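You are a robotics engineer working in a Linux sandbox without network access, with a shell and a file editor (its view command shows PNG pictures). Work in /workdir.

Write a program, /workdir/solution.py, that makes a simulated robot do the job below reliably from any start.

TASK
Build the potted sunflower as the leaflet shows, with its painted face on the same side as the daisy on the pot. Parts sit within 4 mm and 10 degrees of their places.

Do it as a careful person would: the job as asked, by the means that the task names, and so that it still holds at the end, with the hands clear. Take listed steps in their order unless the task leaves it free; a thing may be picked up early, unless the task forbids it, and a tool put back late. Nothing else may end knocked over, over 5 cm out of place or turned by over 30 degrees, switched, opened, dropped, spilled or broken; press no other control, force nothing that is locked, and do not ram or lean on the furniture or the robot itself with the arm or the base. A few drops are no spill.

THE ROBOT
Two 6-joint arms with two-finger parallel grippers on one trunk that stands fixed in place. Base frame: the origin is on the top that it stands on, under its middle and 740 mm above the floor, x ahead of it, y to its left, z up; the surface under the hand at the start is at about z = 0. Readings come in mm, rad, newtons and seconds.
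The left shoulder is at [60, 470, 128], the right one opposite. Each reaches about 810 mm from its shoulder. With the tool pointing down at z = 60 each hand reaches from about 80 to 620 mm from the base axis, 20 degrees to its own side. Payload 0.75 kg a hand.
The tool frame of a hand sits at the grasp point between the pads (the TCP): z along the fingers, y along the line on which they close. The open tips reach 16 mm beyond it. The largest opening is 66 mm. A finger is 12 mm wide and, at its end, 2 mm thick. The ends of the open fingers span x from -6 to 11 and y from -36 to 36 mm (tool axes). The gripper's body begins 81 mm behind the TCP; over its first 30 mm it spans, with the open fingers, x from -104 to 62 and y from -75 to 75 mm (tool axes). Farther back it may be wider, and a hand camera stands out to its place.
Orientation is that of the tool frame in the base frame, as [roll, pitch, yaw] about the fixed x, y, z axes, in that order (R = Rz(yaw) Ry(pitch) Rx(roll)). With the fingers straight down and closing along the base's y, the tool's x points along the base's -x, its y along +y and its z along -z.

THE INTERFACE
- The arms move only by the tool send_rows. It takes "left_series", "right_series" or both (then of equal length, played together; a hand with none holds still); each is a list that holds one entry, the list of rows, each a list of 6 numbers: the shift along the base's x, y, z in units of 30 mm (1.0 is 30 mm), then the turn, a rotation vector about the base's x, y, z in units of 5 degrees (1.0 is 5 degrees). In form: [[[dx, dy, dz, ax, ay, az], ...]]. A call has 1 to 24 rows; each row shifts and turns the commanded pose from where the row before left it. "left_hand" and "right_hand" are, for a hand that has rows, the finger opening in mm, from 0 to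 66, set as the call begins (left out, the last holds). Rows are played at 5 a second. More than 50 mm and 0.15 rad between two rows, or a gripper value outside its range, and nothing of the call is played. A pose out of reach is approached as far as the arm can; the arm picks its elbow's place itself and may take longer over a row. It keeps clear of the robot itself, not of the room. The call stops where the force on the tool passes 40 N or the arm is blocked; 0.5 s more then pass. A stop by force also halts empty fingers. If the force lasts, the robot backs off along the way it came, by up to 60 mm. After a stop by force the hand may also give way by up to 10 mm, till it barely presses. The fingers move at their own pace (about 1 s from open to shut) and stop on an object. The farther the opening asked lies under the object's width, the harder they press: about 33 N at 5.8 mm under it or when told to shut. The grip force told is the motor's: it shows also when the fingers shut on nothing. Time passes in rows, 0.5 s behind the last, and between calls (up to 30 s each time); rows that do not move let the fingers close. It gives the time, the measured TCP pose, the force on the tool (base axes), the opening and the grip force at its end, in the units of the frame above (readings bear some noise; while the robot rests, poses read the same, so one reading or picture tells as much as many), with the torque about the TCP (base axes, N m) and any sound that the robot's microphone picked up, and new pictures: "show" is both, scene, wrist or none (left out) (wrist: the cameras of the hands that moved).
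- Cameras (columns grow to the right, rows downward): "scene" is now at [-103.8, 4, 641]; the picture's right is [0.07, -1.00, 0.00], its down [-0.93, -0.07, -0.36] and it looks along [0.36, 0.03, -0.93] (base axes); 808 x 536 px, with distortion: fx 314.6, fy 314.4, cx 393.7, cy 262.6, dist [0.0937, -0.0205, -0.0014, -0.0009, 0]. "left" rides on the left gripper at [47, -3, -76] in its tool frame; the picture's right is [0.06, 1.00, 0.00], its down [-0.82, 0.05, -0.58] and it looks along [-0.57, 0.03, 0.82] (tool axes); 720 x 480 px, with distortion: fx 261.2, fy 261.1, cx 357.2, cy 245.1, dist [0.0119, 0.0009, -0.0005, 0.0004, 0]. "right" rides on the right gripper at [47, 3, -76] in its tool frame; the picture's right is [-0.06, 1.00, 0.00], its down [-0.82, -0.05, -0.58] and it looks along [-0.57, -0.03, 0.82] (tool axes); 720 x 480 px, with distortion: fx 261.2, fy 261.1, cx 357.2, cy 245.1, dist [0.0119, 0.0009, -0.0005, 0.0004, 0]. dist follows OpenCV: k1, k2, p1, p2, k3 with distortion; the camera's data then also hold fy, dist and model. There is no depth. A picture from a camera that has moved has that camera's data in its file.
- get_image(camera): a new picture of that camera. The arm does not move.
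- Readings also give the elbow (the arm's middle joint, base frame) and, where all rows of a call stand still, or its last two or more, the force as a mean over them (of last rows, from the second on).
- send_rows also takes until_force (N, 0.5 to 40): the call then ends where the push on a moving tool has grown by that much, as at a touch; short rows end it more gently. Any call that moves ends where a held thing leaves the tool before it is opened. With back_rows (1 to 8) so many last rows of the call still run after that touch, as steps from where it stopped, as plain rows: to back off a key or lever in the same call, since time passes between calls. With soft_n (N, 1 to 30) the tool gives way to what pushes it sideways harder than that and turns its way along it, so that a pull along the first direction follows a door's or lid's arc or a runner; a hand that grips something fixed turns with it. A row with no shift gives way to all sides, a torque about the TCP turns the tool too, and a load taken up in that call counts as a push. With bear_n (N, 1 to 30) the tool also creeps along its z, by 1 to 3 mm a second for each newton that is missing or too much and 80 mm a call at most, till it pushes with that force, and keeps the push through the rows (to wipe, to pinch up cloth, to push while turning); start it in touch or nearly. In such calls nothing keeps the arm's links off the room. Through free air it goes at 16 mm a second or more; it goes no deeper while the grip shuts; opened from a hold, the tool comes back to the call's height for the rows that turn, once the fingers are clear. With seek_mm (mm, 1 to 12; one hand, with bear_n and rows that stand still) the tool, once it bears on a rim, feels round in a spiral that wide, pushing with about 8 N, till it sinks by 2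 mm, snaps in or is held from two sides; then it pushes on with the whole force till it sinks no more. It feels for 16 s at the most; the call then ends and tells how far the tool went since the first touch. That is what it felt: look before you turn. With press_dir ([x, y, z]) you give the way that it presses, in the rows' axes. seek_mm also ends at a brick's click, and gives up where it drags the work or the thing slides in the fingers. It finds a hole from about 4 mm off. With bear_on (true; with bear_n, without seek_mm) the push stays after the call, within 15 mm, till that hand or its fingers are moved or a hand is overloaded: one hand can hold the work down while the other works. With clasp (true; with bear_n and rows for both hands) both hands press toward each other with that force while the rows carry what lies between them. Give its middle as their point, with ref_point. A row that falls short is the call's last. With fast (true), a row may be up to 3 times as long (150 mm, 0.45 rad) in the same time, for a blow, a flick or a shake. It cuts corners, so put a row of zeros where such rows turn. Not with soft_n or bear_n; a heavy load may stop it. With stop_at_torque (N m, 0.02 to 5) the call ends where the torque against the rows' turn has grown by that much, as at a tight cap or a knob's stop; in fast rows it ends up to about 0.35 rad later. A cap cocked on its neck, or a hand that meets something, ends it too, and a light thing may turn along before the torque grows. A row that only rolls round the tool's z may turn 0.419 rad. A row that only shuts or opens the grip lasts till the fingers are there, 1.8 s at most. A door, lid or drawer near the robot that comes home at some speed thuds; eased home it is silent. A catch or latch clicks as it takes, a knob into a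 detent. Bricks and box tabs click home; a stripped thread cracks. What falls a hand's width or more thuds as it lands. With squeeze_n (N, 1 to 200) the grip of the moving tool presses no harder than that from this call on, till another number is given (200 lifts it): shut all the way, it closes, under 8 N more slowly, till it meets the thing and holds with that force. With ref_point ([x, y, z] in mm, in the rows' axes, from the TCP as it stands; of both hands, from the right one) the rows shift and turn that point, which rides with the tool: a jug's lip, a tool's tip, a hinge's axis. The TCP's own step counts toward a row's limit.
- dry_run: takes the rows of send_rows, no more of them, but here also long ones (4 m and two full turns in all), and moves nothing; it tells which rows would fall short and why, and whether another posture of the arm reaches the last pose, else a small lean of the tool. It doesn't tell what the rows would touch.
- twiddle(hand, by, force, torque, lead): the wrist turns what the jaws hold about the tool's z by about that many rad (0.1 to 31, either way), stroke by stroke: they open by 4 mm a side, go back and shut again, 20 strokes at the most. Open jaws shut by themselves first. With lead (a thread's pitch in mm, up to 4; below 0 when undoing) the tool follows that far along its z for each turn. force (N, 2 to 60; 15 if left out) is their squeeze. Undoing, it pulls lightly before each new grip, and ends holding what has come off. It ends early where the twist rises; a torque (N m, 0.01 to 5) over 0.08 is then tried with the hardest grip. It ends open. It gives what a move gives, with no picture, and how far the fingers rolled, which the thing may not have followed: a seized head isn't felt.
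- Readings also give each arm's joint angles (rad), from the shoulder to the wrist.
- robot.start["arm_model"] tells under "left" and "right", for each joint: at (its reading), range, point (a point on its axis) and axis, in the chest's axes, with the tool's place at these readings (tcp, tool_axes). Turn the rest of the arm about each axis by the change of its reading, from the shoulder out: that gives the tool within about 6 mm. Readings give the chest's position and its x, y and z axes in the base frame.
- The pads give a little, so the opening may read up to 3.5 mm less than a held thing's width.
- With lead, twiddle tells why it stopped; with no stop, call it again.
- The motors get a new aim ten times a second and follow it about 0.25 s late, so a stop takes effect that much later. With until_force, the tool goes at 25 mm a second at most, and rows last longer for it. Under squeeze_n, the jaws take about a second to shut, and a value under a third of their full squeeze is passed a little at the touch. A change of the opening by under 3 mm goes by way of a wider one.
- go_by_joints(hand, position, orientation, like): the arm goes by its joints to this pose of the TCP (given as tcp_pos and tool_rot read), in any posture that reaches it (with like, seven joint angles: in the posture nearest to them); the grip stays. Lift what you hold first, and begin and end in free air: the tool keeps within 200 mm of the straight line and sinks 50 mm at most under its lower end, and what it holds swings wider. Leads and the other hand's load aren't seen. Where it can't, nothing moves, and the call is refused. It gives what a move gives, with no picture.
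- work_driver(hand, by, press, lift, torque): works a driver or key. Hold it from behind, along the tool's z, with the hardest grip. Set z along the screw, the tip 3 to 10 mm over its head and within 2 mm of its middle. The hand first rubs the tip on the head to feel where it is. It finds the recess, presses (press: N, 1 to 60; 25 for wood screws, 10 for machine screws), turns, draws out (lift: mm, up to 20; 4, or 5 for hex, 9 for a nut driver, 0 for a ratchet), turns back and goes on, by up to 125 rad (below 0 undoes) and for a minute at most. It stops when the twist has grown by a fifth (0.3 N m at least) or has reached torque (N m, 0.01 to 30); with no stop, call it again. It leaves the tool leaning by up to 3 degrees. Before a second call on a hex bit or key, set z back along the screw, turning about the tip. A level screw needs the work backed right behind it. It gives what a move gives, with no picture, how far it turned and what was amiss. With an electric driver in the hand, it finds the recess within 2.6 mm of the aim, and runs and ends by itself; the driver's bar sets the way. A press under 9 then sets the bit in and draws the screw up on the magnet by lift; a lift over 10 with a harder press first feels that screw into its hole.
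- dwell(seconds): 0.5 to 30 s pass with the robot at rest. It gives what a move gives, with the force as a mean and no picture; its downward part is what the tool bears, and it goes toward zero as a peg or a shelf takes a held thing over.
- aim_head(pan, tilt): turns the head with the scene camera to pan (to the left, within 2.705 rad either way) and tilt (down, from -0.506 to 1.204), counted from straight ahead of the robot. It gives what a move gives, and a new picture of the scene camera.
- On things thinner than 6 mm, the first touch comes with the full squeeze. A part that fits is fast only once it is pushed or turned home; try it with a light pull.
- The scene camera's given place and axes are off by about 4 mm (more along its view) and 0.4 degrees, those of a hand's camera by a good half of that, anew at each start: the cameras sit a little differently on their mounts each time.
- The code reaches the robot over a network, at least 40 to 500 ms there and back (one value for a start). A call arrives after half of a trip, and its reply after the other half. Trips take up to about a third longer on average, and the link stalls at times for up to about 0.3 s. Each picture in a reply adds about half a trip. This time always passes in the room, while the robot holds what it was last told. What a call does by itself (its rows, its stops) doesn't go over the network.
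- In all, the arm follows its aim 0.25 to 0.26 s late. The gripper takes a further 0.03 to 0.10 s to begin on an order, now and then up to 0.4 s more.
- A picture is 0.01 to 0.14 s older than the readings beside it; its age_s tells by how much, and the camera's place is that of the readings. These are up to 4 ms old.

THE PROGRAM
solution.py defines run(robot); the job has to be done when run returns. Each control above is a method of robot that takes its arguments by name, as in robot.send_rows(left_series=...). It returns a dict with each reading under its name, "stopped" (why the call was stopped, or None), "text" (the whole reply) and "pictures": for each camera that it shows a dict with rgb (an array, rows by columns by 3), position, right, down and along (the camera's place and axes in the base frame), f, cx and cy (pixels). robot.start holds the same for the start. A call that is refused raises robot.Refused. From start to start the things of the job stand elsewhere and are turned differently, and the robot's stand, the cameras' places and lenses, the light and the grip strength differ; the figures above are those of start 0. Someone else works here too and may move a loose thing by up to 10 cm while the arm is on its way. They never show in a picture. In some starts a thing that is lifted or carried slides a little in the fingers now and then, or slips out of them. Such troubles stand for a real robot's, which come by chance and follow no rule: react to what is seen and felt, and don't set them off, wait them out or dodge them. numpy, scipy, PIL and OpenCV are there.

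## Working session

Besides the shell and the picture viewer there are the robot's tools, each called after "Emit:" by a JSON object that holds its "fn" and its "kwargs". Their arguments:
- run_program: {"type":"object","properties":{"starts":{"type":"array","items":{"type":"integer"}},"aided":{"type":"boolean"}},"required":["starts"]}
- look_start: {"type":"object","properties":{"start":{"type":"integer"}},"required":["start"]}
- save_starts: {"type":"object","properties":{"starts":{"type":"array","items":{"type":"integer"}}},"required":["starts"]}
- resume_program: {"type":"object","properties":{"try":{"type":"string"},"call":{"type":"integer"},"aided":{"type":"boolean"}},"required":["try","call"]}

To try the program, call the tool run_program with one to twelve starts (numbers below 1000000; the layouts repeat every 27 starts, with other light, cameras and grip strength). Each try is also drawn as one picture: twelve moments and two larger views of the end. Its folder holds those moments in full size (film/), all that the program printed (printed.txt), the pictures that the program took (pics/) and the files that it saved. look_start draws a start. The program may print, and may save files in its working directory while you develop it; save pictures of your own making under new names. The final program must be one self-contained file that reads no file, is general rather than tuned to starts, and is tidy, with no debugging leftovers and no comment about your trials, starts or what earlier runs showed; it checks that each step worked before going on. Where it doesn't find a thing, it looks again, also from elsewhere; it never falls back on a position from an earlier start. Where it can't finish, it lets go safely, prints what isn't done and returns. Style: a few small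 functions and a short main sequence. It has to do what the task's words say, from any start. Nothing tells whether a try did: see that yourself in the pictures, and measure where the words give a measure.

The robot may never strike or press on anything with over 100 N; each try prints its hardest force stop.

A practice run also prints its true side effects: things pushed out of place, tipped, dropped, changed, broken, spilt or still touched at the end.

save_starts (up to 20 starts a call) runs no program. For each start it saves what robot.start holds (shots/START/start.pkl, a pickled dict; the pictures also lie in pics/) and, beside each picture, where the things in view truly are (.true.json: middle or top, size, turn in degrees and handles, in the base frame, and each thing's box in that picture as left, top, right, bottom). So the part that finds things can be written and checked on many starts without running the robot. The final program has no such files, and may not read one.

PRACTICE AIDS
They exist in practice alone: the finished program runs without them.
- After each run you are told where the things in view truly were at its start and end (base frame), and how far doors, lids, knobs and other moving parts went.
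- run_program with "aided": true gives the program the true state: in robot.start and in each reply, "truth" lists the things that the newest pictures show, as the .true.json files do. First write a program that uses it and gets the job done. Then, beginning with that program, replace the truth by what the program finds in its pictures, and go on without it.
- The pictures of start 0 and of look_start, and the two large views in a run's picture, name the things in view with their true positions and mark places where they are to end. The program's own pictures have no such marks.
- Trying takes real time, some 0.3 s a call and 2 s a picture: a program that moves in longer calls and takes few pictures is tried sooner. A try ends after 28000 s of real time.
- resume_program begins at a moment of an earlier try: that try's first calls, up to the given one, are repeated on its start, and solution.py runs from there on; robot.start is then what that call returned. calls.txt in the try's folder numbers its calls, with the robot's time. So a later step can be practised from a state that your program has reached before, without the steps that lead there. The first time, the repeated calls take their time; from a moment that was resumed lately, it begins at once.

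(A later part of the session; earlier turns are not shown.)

View /workdir/tmp/ov0.png

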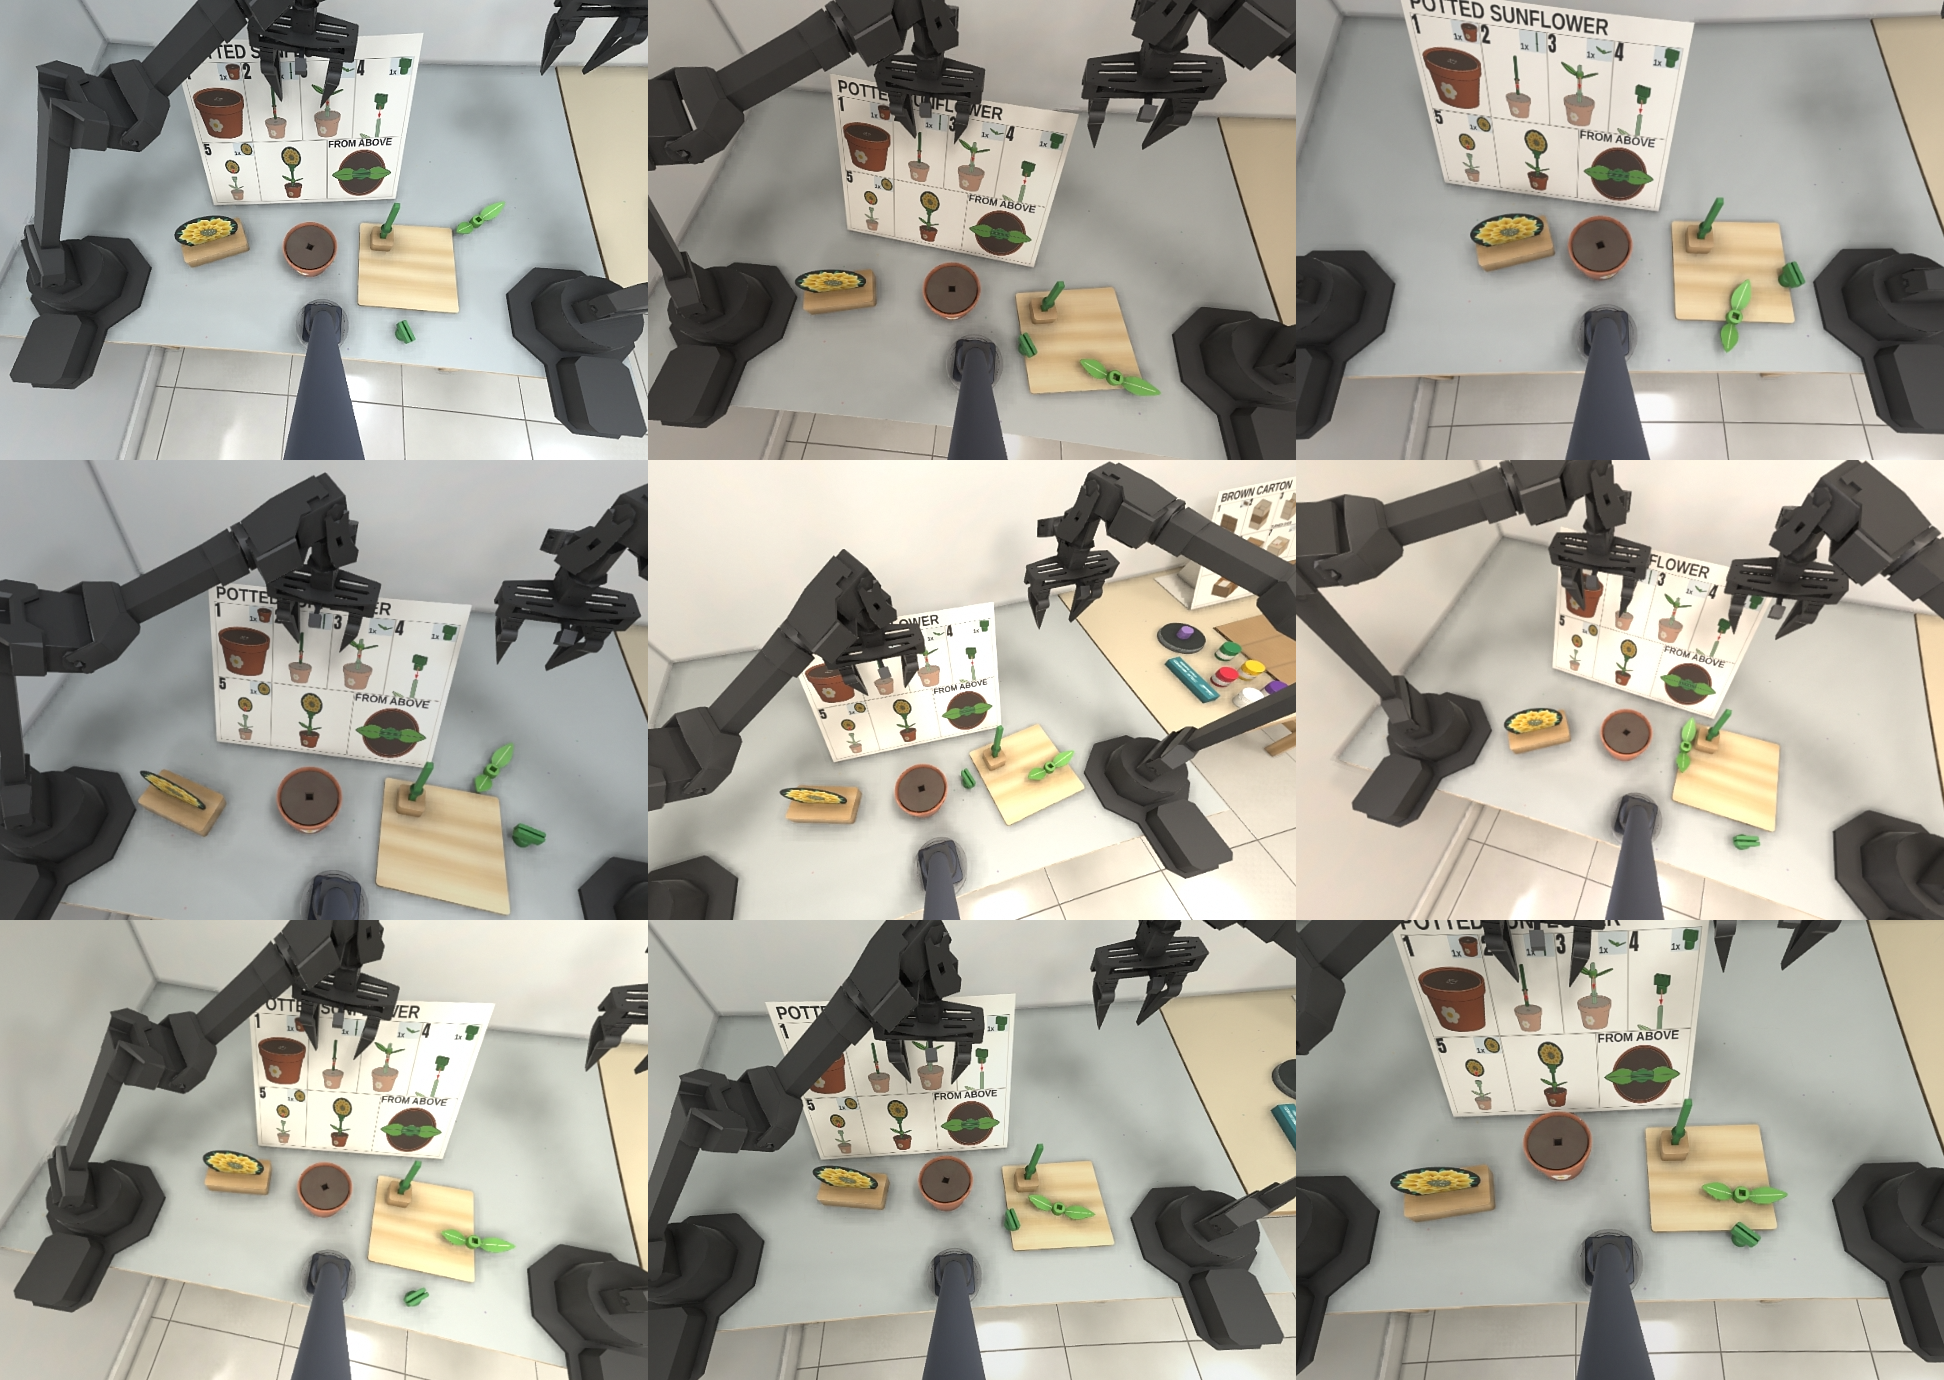

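View /workdir/tmp/ov1.png

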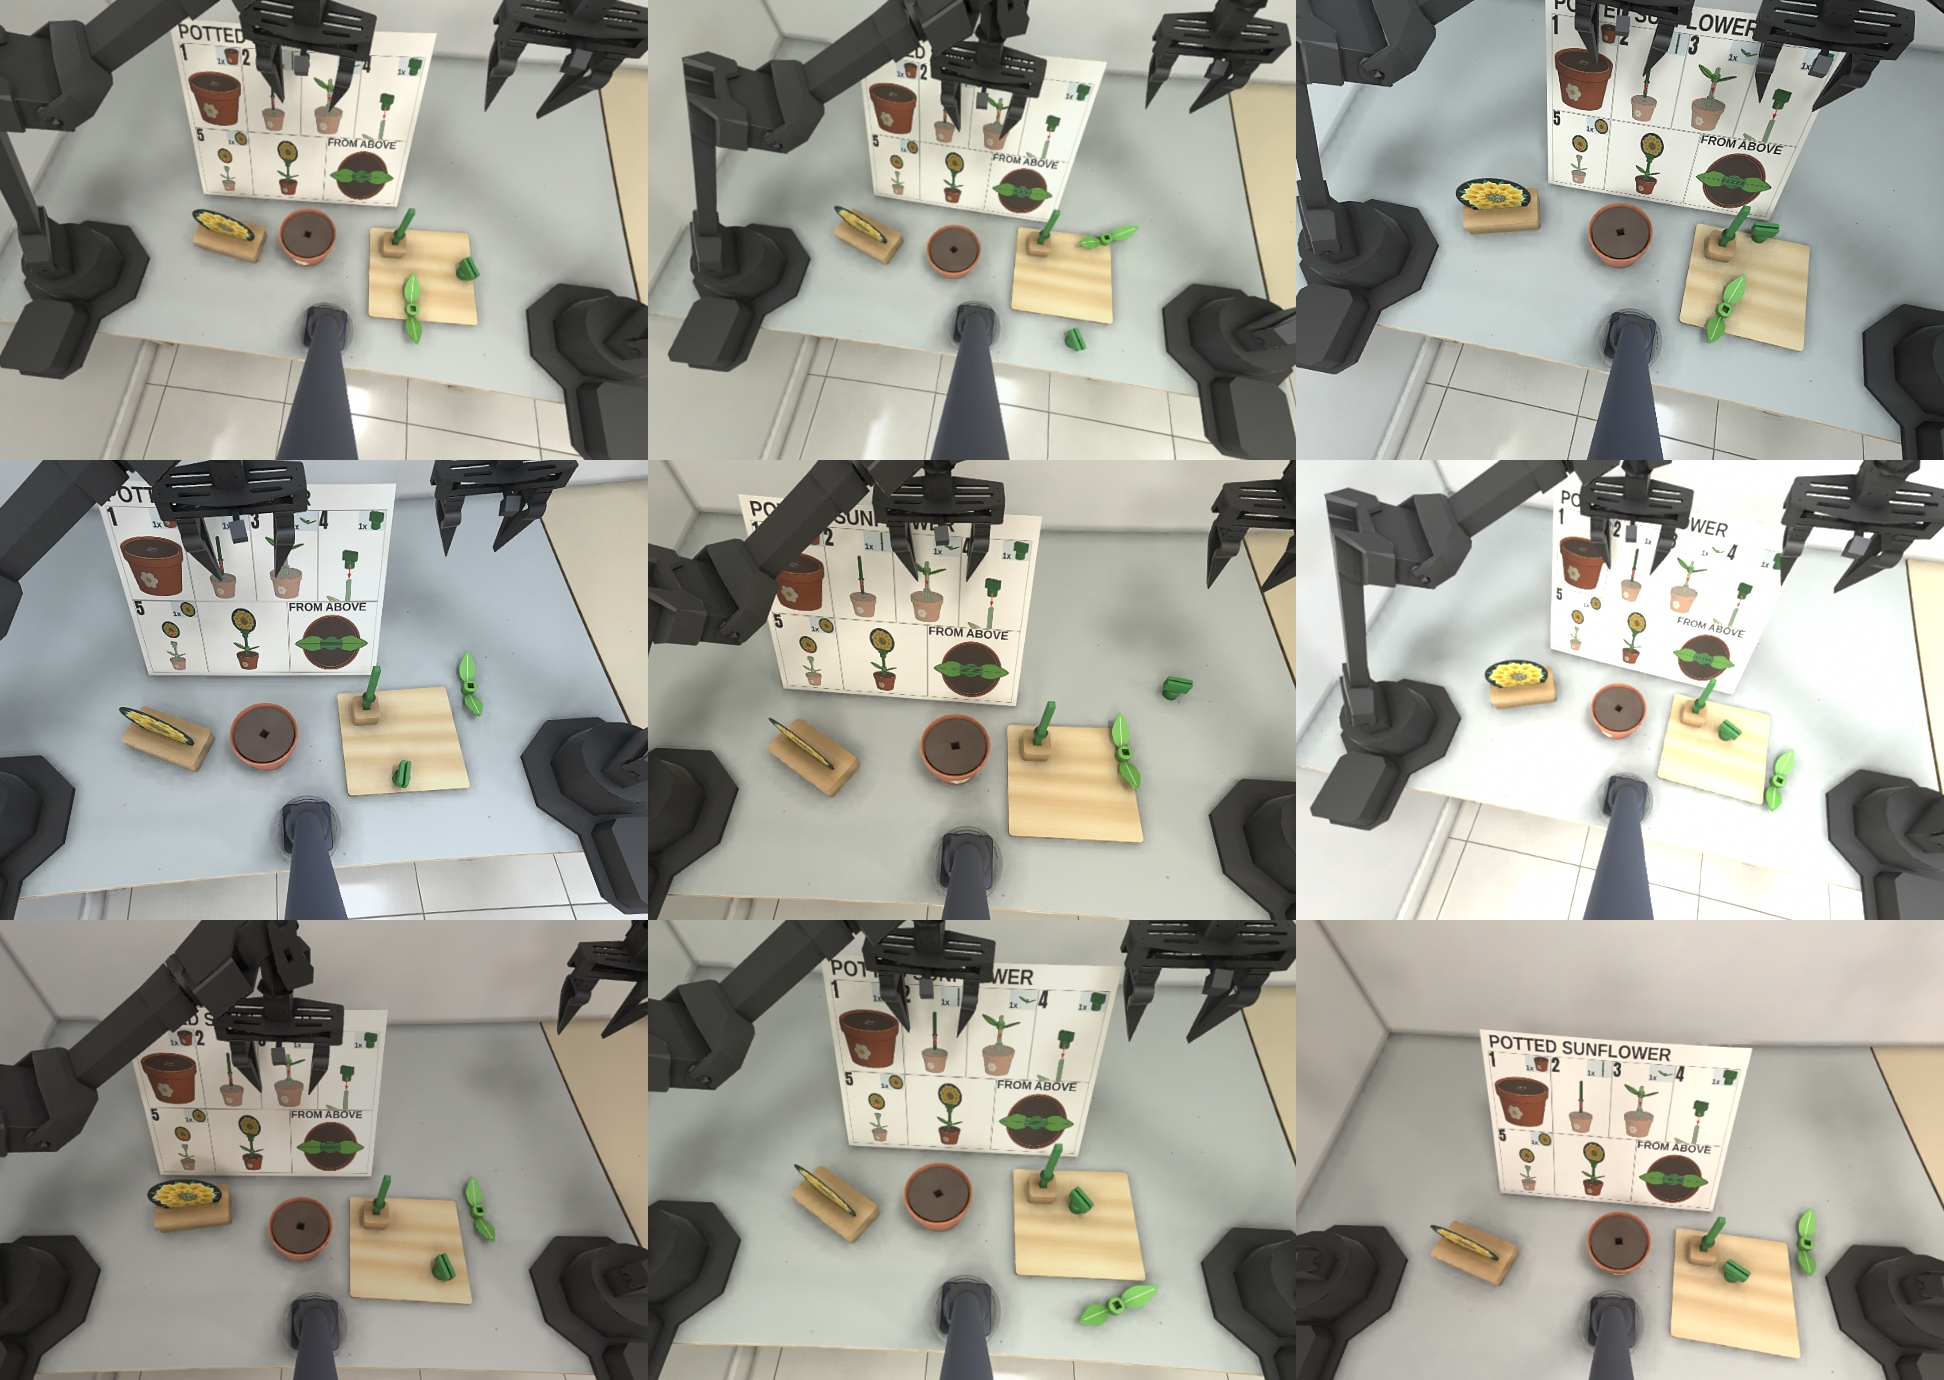

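View /workdir/tmp/ov2.png

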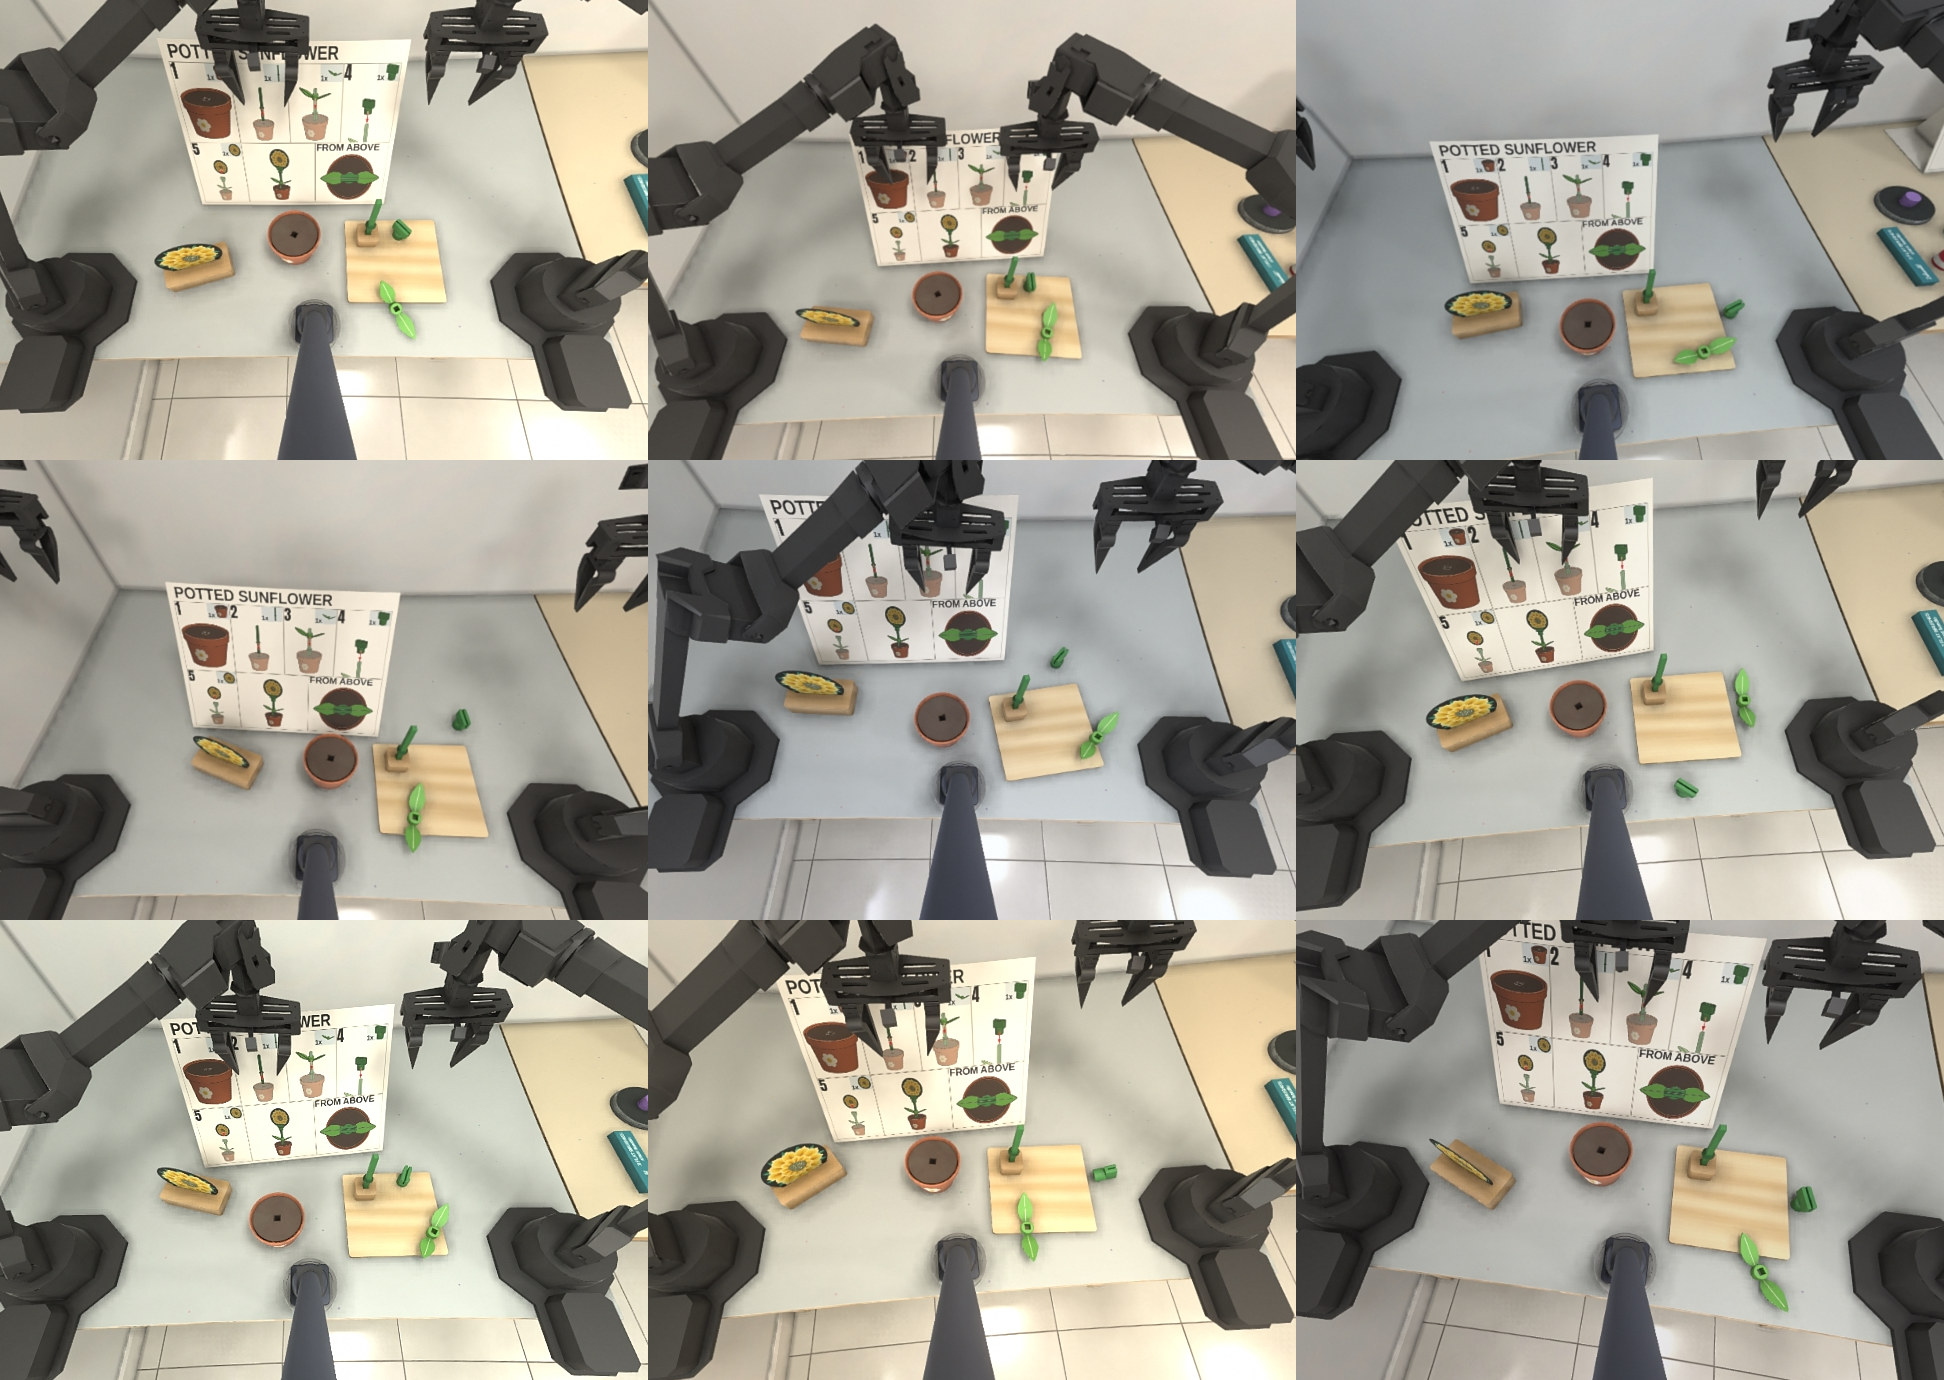

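```bash
cd /workdir; mkdir -p dev; cat > dev/base.py <<'E'
import pickle, json
import numpy as np, cv2
from scipy.spatial.transform import Rotation as Rot
np.set_printoptions(precision=2, suppress=True, linewidth=200)
LOG=[]
def down(yaw, lean=0.0):
    """tool down; camera looks toward heading yaw (deg); lean>0 swings the fingers toward the heading"""
    return Rot.from_euler('z',yaw,degrees=True)*Rot.from_euler('y',180-lean,degrees=True)
class Arm:
    def __init__(s,robot,side):
        s.robot,s.side=robot,side; s.take(robot.start); s.cp,s.cr=s.p.copy(),s.r
    def take(s,o):
        s.o=o; s.p=np.array(o[s.side+'_tcp_pos']); s.r=Rot.from_euler('xyz',o[s.side+'_tool_rot'])
    def go(s,p,r=None,step=25,turn=6,hand=None,tag='',**kw):
        r=s.cr if r is None else r
        d=np.array(p,float)-s.cp; w=(r*s.cr.inv()).as_rotvec(degrees=True)
        n=max(1,int(np.ceil(max(np.linalg.norm(d)/step,np.linalg.norm(w)/turn))))
        rows=[list(d/n/30)+list(w/n/5)]*n+[[0]*6]*2
        while rows:
            a={s.side+'_series':[rows[:24]]}
            if hand is not None:a[s.side+'_hand']=hand
            rows=rows[24:]
            o=s.robot.send_rows(**a,**kw)
        s.cp,s.cr=np.array(p,float),r; s.take(o)
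        print(tag,s.side,'cmd',s.cp,'err',s.p-s.cp,'rot',(s.r*r.inv()).as_rotvec(degrees=True),'F',o[s.side+'_force'],'q',o[s.side+'_joint angles'],o['stopped'])
        return o
    def snap(s,tag,cam=None):
        o=s.robot.get_image(camera=cam or s.side); LOG.append((tag,s.o,o)); return o
def dump():
    pickle.dump(LOG,open('log.pkl','wb'))
E
cat > dev/e1.py <<'E'
def run(robot):
    L,R=Arm(robot,'left'),Arm(robot,'right')
    T={t['name']:np.array(t['centre']) for t in robot.start['truth']}
    print(robot.start['truth'])
    o=R.go([250,-300,280],down(0)); print(o['text']); print(o.keys())
    o=R.snap('a'); print(o['text']); print(o.keys())
    for nm,h in (('leaf pair',75),('disc clip',85)):
        c=T[nm]
        R.go([c[0],c[1],200],down(0))
        R.go([c[0],c[1],h],down(0)); R.snap(nm)
        R.go([c[0],c[1],h],down(70)); R.snap(nm)
        R.go([c[0],c[1],240],down(0))
    c=T['square stem']
    R.go([c[0],c[1],200],down(0)); R.snap('stem')
    R.go([c[0],c[1]-120,200],down(90))
    R.go([c[0],c[1]-70,100],down(90,20)); R.snap('stem')
    R.go([c[0],c[1]-120,260],down(90))
    c=T['daisy pot']
    R.go([c[0],c[1],260],down(90)); R.snap('pot')
    R.go([c[0],c[1],120],down(90)); R.snap('pot')
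    R.go([c[0],c[1],260],down(90))
    R.go([250,60,230],down(0,20)); R.snap('leaflet')
    R.go([270,20,120],down(0,10)); R.snap('leaflet')
    R.go([250,60,230],down(0,20))
    R.go([250,-300,280],down(0))
    c=T['sunflower disc']
    L.go([c[0],c[1]+60,300],down(0))
    L.go([c[0],c[1],180],down(-75)); L.snap('disc')
    L.go([c[0],c[1]+60,180],down(-75)); L.snap('disc')
    dump()
E
cat dev/base.py dev/e1.py > solution.py
```

```text
(no output)
```

Emit:
{"fn": "run_program", "kwargs": {"starts": [2], "aided": true}}

```text
start 2: the program ran to its end; ended at 65 s after 36 calls; force stops 0; side effects: none; picture: runs/004_start2/film.png
truly, at the start (base frame, mm): daisy pot middle [145.0, 10.0, 36.0], turned -71.0 degrees; square stem middle [177.0, -169.0, 86.0], turned -92.0 degrees; leaf pair middle [34.0, -216.0, 25.0], turned 157.0 degrees; disc clip middle [102.0, -317.0, 30.0], turned -167.0 degrees; sunflower disc middle [171.0, 165.0, 70.0], turned -75.0 degrees; sunflower leaflet middle [372.0, 92.0, 133.0], turned -99.0 degrees; flower parts board middle [125.0, -223.0, 20.0], turned -92.0 degrees; brush box middle [270.0, -773.0, 10.0], turned 1.0 degrees
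truly, at the end (base frame, mm): daisy pot middle [145.0, 10.0, 36.0], turned -71.0 degrees; square stem middle [177.0, -169.0, 86.0], turned -92.0 degrees; leaf pair middle [34.0, -216.0, 25.0], turned 157.0 degrees; disc clip middle [102.0, -317.0, 30.0], turned -167.0 degrees; sunflower disc middle [171.0, 165.0, 70.0], turned -75.0 degrees; sunflower disc holder middle [173.0, 165.0, 16.0], turned -75.0 degrees; sunflower leaflet middle [372.0, 92.0, 133.0], turned -99.0 degrees; flower parts board middle [125.0, -223.0, 20.0], turned -92.0 degrees
 4.9] rot [-0.09 -0.8   0.09] F [1.3, 0.2, 2.4] q [1.314, -0.586, 0.0, 2.573, -0.016, 1.154, 1.318] None
 right cmd [ 102. -317.   85.] err [-0.3 -0.6  3.6] rot [ 0.6  -0.2  -0.29] F [0.3, 3.1, 1.3] q [1.306, -0.592, 0.0, 2.581, -0.002, 1.143, 0.089] None
 right cmd [ 102. -317.  240.] err [-1.8 -2.6 -0.7] rot [-0.89 -0.75  0.2 ] F [-0.5, -2.0, -3.6] q [1.328, -0.67, 0.0, 2.11, -0.014, 1.714, 1.323] None
 right cmd [ 177. -169.  200.] err [-2.8 -2.8 -0.9] rot [-1.24 -0.46 -0.03] F [-2.2, -3.9, -2.0] q [1.215, -0.115, 0.0, 1.801, -0.014, 1.475, 1.215] None
 right cmd [ 177. -289.  200.] err [0.1 0.  2.7] rot [ 0.29  0.2  -0.41] F [2.5, 4.0, 1.1] q [0.991, -0.475, 0.0, 2.11, 0.005, 1.504, -0.574] None
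 right cmd [ 177. -239.  100.] err [-1.8  0.2  5.2] rot [0.8  0.19 0.17] F [0.1, 1.0, 2.5] q [0.946, -0.429, 0.0, 2.463, 0.288, 0.833, -0.792] None
 right cmd [ 177. -289.  260.] err [-0.8 -2.9 -2.8] rot [ 0.12  0.78 -0.07] F [-1.9, -3.0, -4.1] q [0.983, -0.475, 0.0, 1.93, 0.012, 1.693, -0.586] None
 right cmd [145.  10. 260.] err [ 1.1 -0.9 -2.8] rot [-0.4   0.38  0.1 ] F [-1.3, -9.8, -5.0] q [1.391, 0.548, 0.0, 0.667, 0.005, 1.936, -0.18] None
 right cmd [145.  10. 120.] err [ 0.3 -0.4 -4.1] rot [-0.52  0.38 -0.13] F [1.2, 4.8, 1.4] q [1.393, 0.487, 0.0, 1.25, 0.005, 1.414, -0.178] None
 right cmd [145.  10. 260.] err [-0.5 -0.1 -4.9] rot [-0.4   0.32 -0.01] F [-0.6, -9.9, -4.9] q [1.395, 0.546, 0.0, 0.681, 0.005, 1.925, -0.175] None
 right cmd [250.  60. 230.] err [-19.4  -6.9  -0.7] rot [-3.83  2.09 14.42] F [0.0, -4.3, -1.1] q [1.363, 0.838, 0.0, 0.267, -0.319, 1.936, 0.969] None
 right cmd [270.  20. 120.] err [-20.2  -7.7 -11.2] rot [-1.56  2.21 13.81] F [2.7, 8.5, 0.1] q [1.243, 0.564, 0.0, 1.154, -0.126, 1.374, 1.021] None
 right cmd [250.  60. 230.] err [-17.8  -9.3  -1. ] rot [-3.31  2.14 13.16] F [-1.9, -8.3, -3.4] q [1.36, 0.787, 0.0, 0.367, -0.314, 1.887, 1.005] None
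 right cmd [ 250. -300.  280.] err [-14.9  -7.    4.8] rot [ 2.3   1.89 13.46] F [2.8, 3.7, 2.8] q [0.707, -0.377, 0.0, 1.761, 0.052, 1.761, 0.482] None
 left cmd [171. 225. 300.] err [1.  1.1 1.7] rot [ 0.89 -0.63 -0.03] F [-0.9, 4.2, -3.1] q [1.152, -0.267, 0.0, 1.607, -0.016, 1.812, 1.148] None
 left cmd [171. 165. 180.] err [1.3 0.3 4.5] rot [-0.82 -0.26  0.94] F [0.0, -0.3, 2.3] q [1.218, -0.112, 0.0, 1.845, 0.002, 1.393, -0.077] None
 left cmd [171. 225. 180.] err [-1.5  0.6  4.1] rot [-0.24  0.03  0.02] F [0.1, -3.2, 1.1] q [1.148, -0.29, 0.0, 2.025, 0.002, 1.405, -0.161] None
```

```bash
cd /workdir; ls runs/004_start2 runs/004_start2/pics; head -c 5000 runs/004_start2/printed.txt | tail -c 3600; head -5 runs/004_start2/calls.txt | cut -c1-300
```

```text
runs/004_start2:
calls.txt
film
film.png
log.pkl
pics
printed.txt
solution.py

runs/004_start2/pics:
000_left.json
000_left.png
000_right.json
000_right.png
000_scene.json
000_scene.png
002_right.json
002_right.png
006_right.json
006_right.png
009_right.json
009_right.png
014_right.json
014_right.png
017_right.json
017_right.png
021_right.json
021_right.png
025_right.json
025_right.png
029_right.json
029_right.png
031_right.json
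031_right.png
035_right.json
035_right.png
037_right.json
037_right.png
044_left.json
044_left.png
046_left.json
046_left.png
 [-1.27, -0.1, -1.28]
left_moment: [0.0, -0.05, 0.0]
left_grip_width: 66.1
left_finger_force: 0.0
left_joint angles: [0.005, -0.033, 0.0, 1.363, -0.002, 1.834, -0.005]
left_elbow: [109.6, 468.4, 431.9]
right_tcp_pos: [248.5, -299.7, 279.4]
right_tool_rot: [-3.134, 0.007, 3.142]
right_force: [3.3, 1.9, 2.3]
right_mean force: [2.72, 1.68, 2.83]
right_moment: [-0.02, 0.08, 0.07]
right_grip_width: 65.9
right_finger_force: 0.0
right_joint angles: [0.742, -0.335, 0.0, 1.744, -0.009, 1.731, 0.74]
right_elbow: [27.5, -499.3, 432.3]
right joints allow a turn about the tool's z of: [2.269, -3.665]
chest position: [-0.1, 0.1, 128.0]
chest axes: [[1.0, 0.0, 0.0], [0.0, 1.0, 0.0], [0.0, 0.0, 1.0]]
head pan, tilt: [-0.002, 1.201]
dict_keys(['stopped', 'text', 't', 'left_tcp_pos', 'left_tool_rot', 'left_force', 'left_mean force', 'left_moment', 'left_grip_width', 'left_finger_force', 'left_joint angles', 'left_elbow', 'right_tcp_pos', 'right_tool_rot', 'right_force', 'right_mean force', 'right_moment', 'right_grip_width', 'right_finger_force', 'right_joint angles', 'right_elbow', "right joints allow a turn about the tool's z of", 'chest position', 'chest axes', 'head pan, tilt', 'truth', 'pictures'])
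taken
dict_keys(['stopped', 'text', 'taken', 'truth', 'pictures'])
 right cmd [  34. -216.  200.] err [-1.  -1.2 -0.1] rot [-0.32 -1.03 -0.09] F [0.9, 0.4, 1.9] q [1.691, -0.337, 0.0, 2.011, -0.017, 1.473, 1.693] None
 right cmd [  34. -216.   75.] err [-0.8  0.7  4. ] rot [-0.09 -1.03 -0.09] F [0.4, 1.0, 1.5] q [1.689, -0.195, 0.0, 2.311, -0.019, 1.03, 1.7] None
 right cmd [  34. -216.   75.] err [-1.2 -1.4  0.2] rot [ 0.06 -0.67 -0.3 ] F [-0.2, 3.7, 0.5] q [1.688, -0.197, 0.0, 2.325, -0.012, 1.014, 0.476] None
 right cmd [  34. -216.  240.] err [-0.8 -3.  -3.5] rot [-1.58 -1.04  0.36] F [1.5, -1.5, -3.3] q [1.688, -0.332, 0.0, 1.887, -0.014, 1.618, 1.679] None
 right cmd [ 102. -317.  200.] err [0.4 0.3 5.3] rot [-0.43 -0.8   0.02] F [0.2, 2.4, 2.0] q [1.319, -0.672, 0.0, 2.225, -0.014, 1.593, 1.319] None
 right cmd [ 102. -317.   85.] err [ 0.8 -0.8  4.9] rot [-0.09 -0.8   0.09] F [1.3, 0.2, 2.4] q [1.314, -0.586, 0.0, 2.573, -0.016, 1.154, 1.318] None
 right cmd [ 102. -317.   85.] err [-0.3 -0.6  3.6] rot [ 0.6  -0.2  -0.29] F [0.3, 3.1, 1.3] q [1.306, -0.592, 0.0, 2.581, -0.002, 1.143, 0.089] None
 right cmd [ 102. -317.  240.] err [-1.8 -2.6 -0.7] rot [-0.89 -0.75  0.2 ] F [-0.5, -2.0, -3.6] q [1.328, -0.67, 0.0, 2.11, -0.014, 1.714, 1.323] None
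 right cmd [ 177. -169.  200.] err [-2.8 -2.8 -0.9] rot [-1.24 -0.46 -0.03] F [-2.2, -3.9, -2.0] q [1.215, -0.115, 0.0, 1.801, -0.014, 1.475, 1.215] None
 right cmd [ 177. -289.  200.] err [0.1 0.  2.7] rot [ 0.29  0.2  -0.41] F [2.5, 4.0, 1.1] q [0.991, -0.475, 0.0, 2.11, 0.005, 1.504, -0.574] None
 right cmd [ 177. -239.  100.] err [-1.8  0.2  5.2] rot [0.8  0.19 0.17] F [0.1, 1.0, 2.5] q [0.946, -0.429, 0.0, 2.463, 0.288, 0.833, -0.792] None
 right cmd [ 177. -289.  260.] err [-0.8 -2.9 -2.8] rot [ 0.12  0.78 -0.07] F [-1.9, -3.0, -4.1] q [0.983, -0.475, 0.0, 1.93, 0.012, 1.693, -0.586] None
 right cmd [145.  10. 260.] err [ 1.1 -0.9 -2.8] rot [-0.4   0.38  0.1 ] F [-1.3, -9.8, -5.0] q [1.391, 0.548, 0.0, 0.667, 0.005, 1.936, -0.18] None
 right cmd [145.  10. 120.] err [ 0.3 -0.4 -4.1] rot [-0.52  0.38 -0.13] F [1.2, 4.8, 1.4] q [1.393, 0.487, 0.0, 1.25, 0.005, 1.414, -0.178] None
 right cmd [145.  10. 260.] err [-0.5 -0.1 -4.9] rot [-0.4   0.32 -0.01] F [-0.6, -9.9, -4.9] q [1.395, 0.546, 0.0, 0.681, 0.005, 1.925, -0.175] None
 right cmd [250.  60. 230.] err [-19.4  -6.9  -0.7] rot [-3.83  2.09 14.42]1 2.6 s send_rows
2 2.7 s get_image
3 5.7 s send_rows
4 7.6 s send_rows
5 7.7 s get_image
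```

```bash
cd /workdir; cat > tools/mosaic.py <<'E'
import sys,cv2,numpy as np
# mosaic.py out cols scale [crop x0,y0,x1,y1|-] files...
out,cols,sc,crop=sys.argv[1],int(sys.argv[2]),float(sys.argv[3]),sys.argv[4]
ims=[]
for f in sys.argv[5:]:
    im=cv2.imread(f)
    if crop!='-':
        x0,y0,x1,y1=map(int,crop.split(',')); im=im[y0:y1,x0:x1]
    im=cv2.resize(im,None,fx=sc,fy=sc,interpolation=cv2.INTER_CUBIC if sc>1 else cv2.INTER_AREA)
    if ims and im.shape!=ims[0].shape: im=cv2.resize(im,ims[0].shape[1::-1])
    p=f.split('/'); cv2.putText(im,(p[1][:14]+' ' if len(p)>2 else '')+p[-1][:-4],(4,14),0,0.45,(0,0,255),1); ims.append(im)
while len(ims)%cols: ims.append(np.zeros_like(ims[0]))
cv2.imwrite(out,np.vstack([np.hstack(ims[i:i+cols]) for i in range(0,len(ims),cols)]))
E
P=runs/004_start2/pics; python3 tools/mosaic.py tmp/m.png 3 1.3 130,0,590,330 $P/006_right.png $P/009_right.png $P/014_right.png $P/017_right.png $P/021_right.png $P/025_right.png $P/029_right.png $P/031_right.png $P/044_left.png; python3 tools/mosaic.py tmp/m2.png 2 1.2 - $P/035_right.png $P/037_right.png
```

```text
(no output)
```

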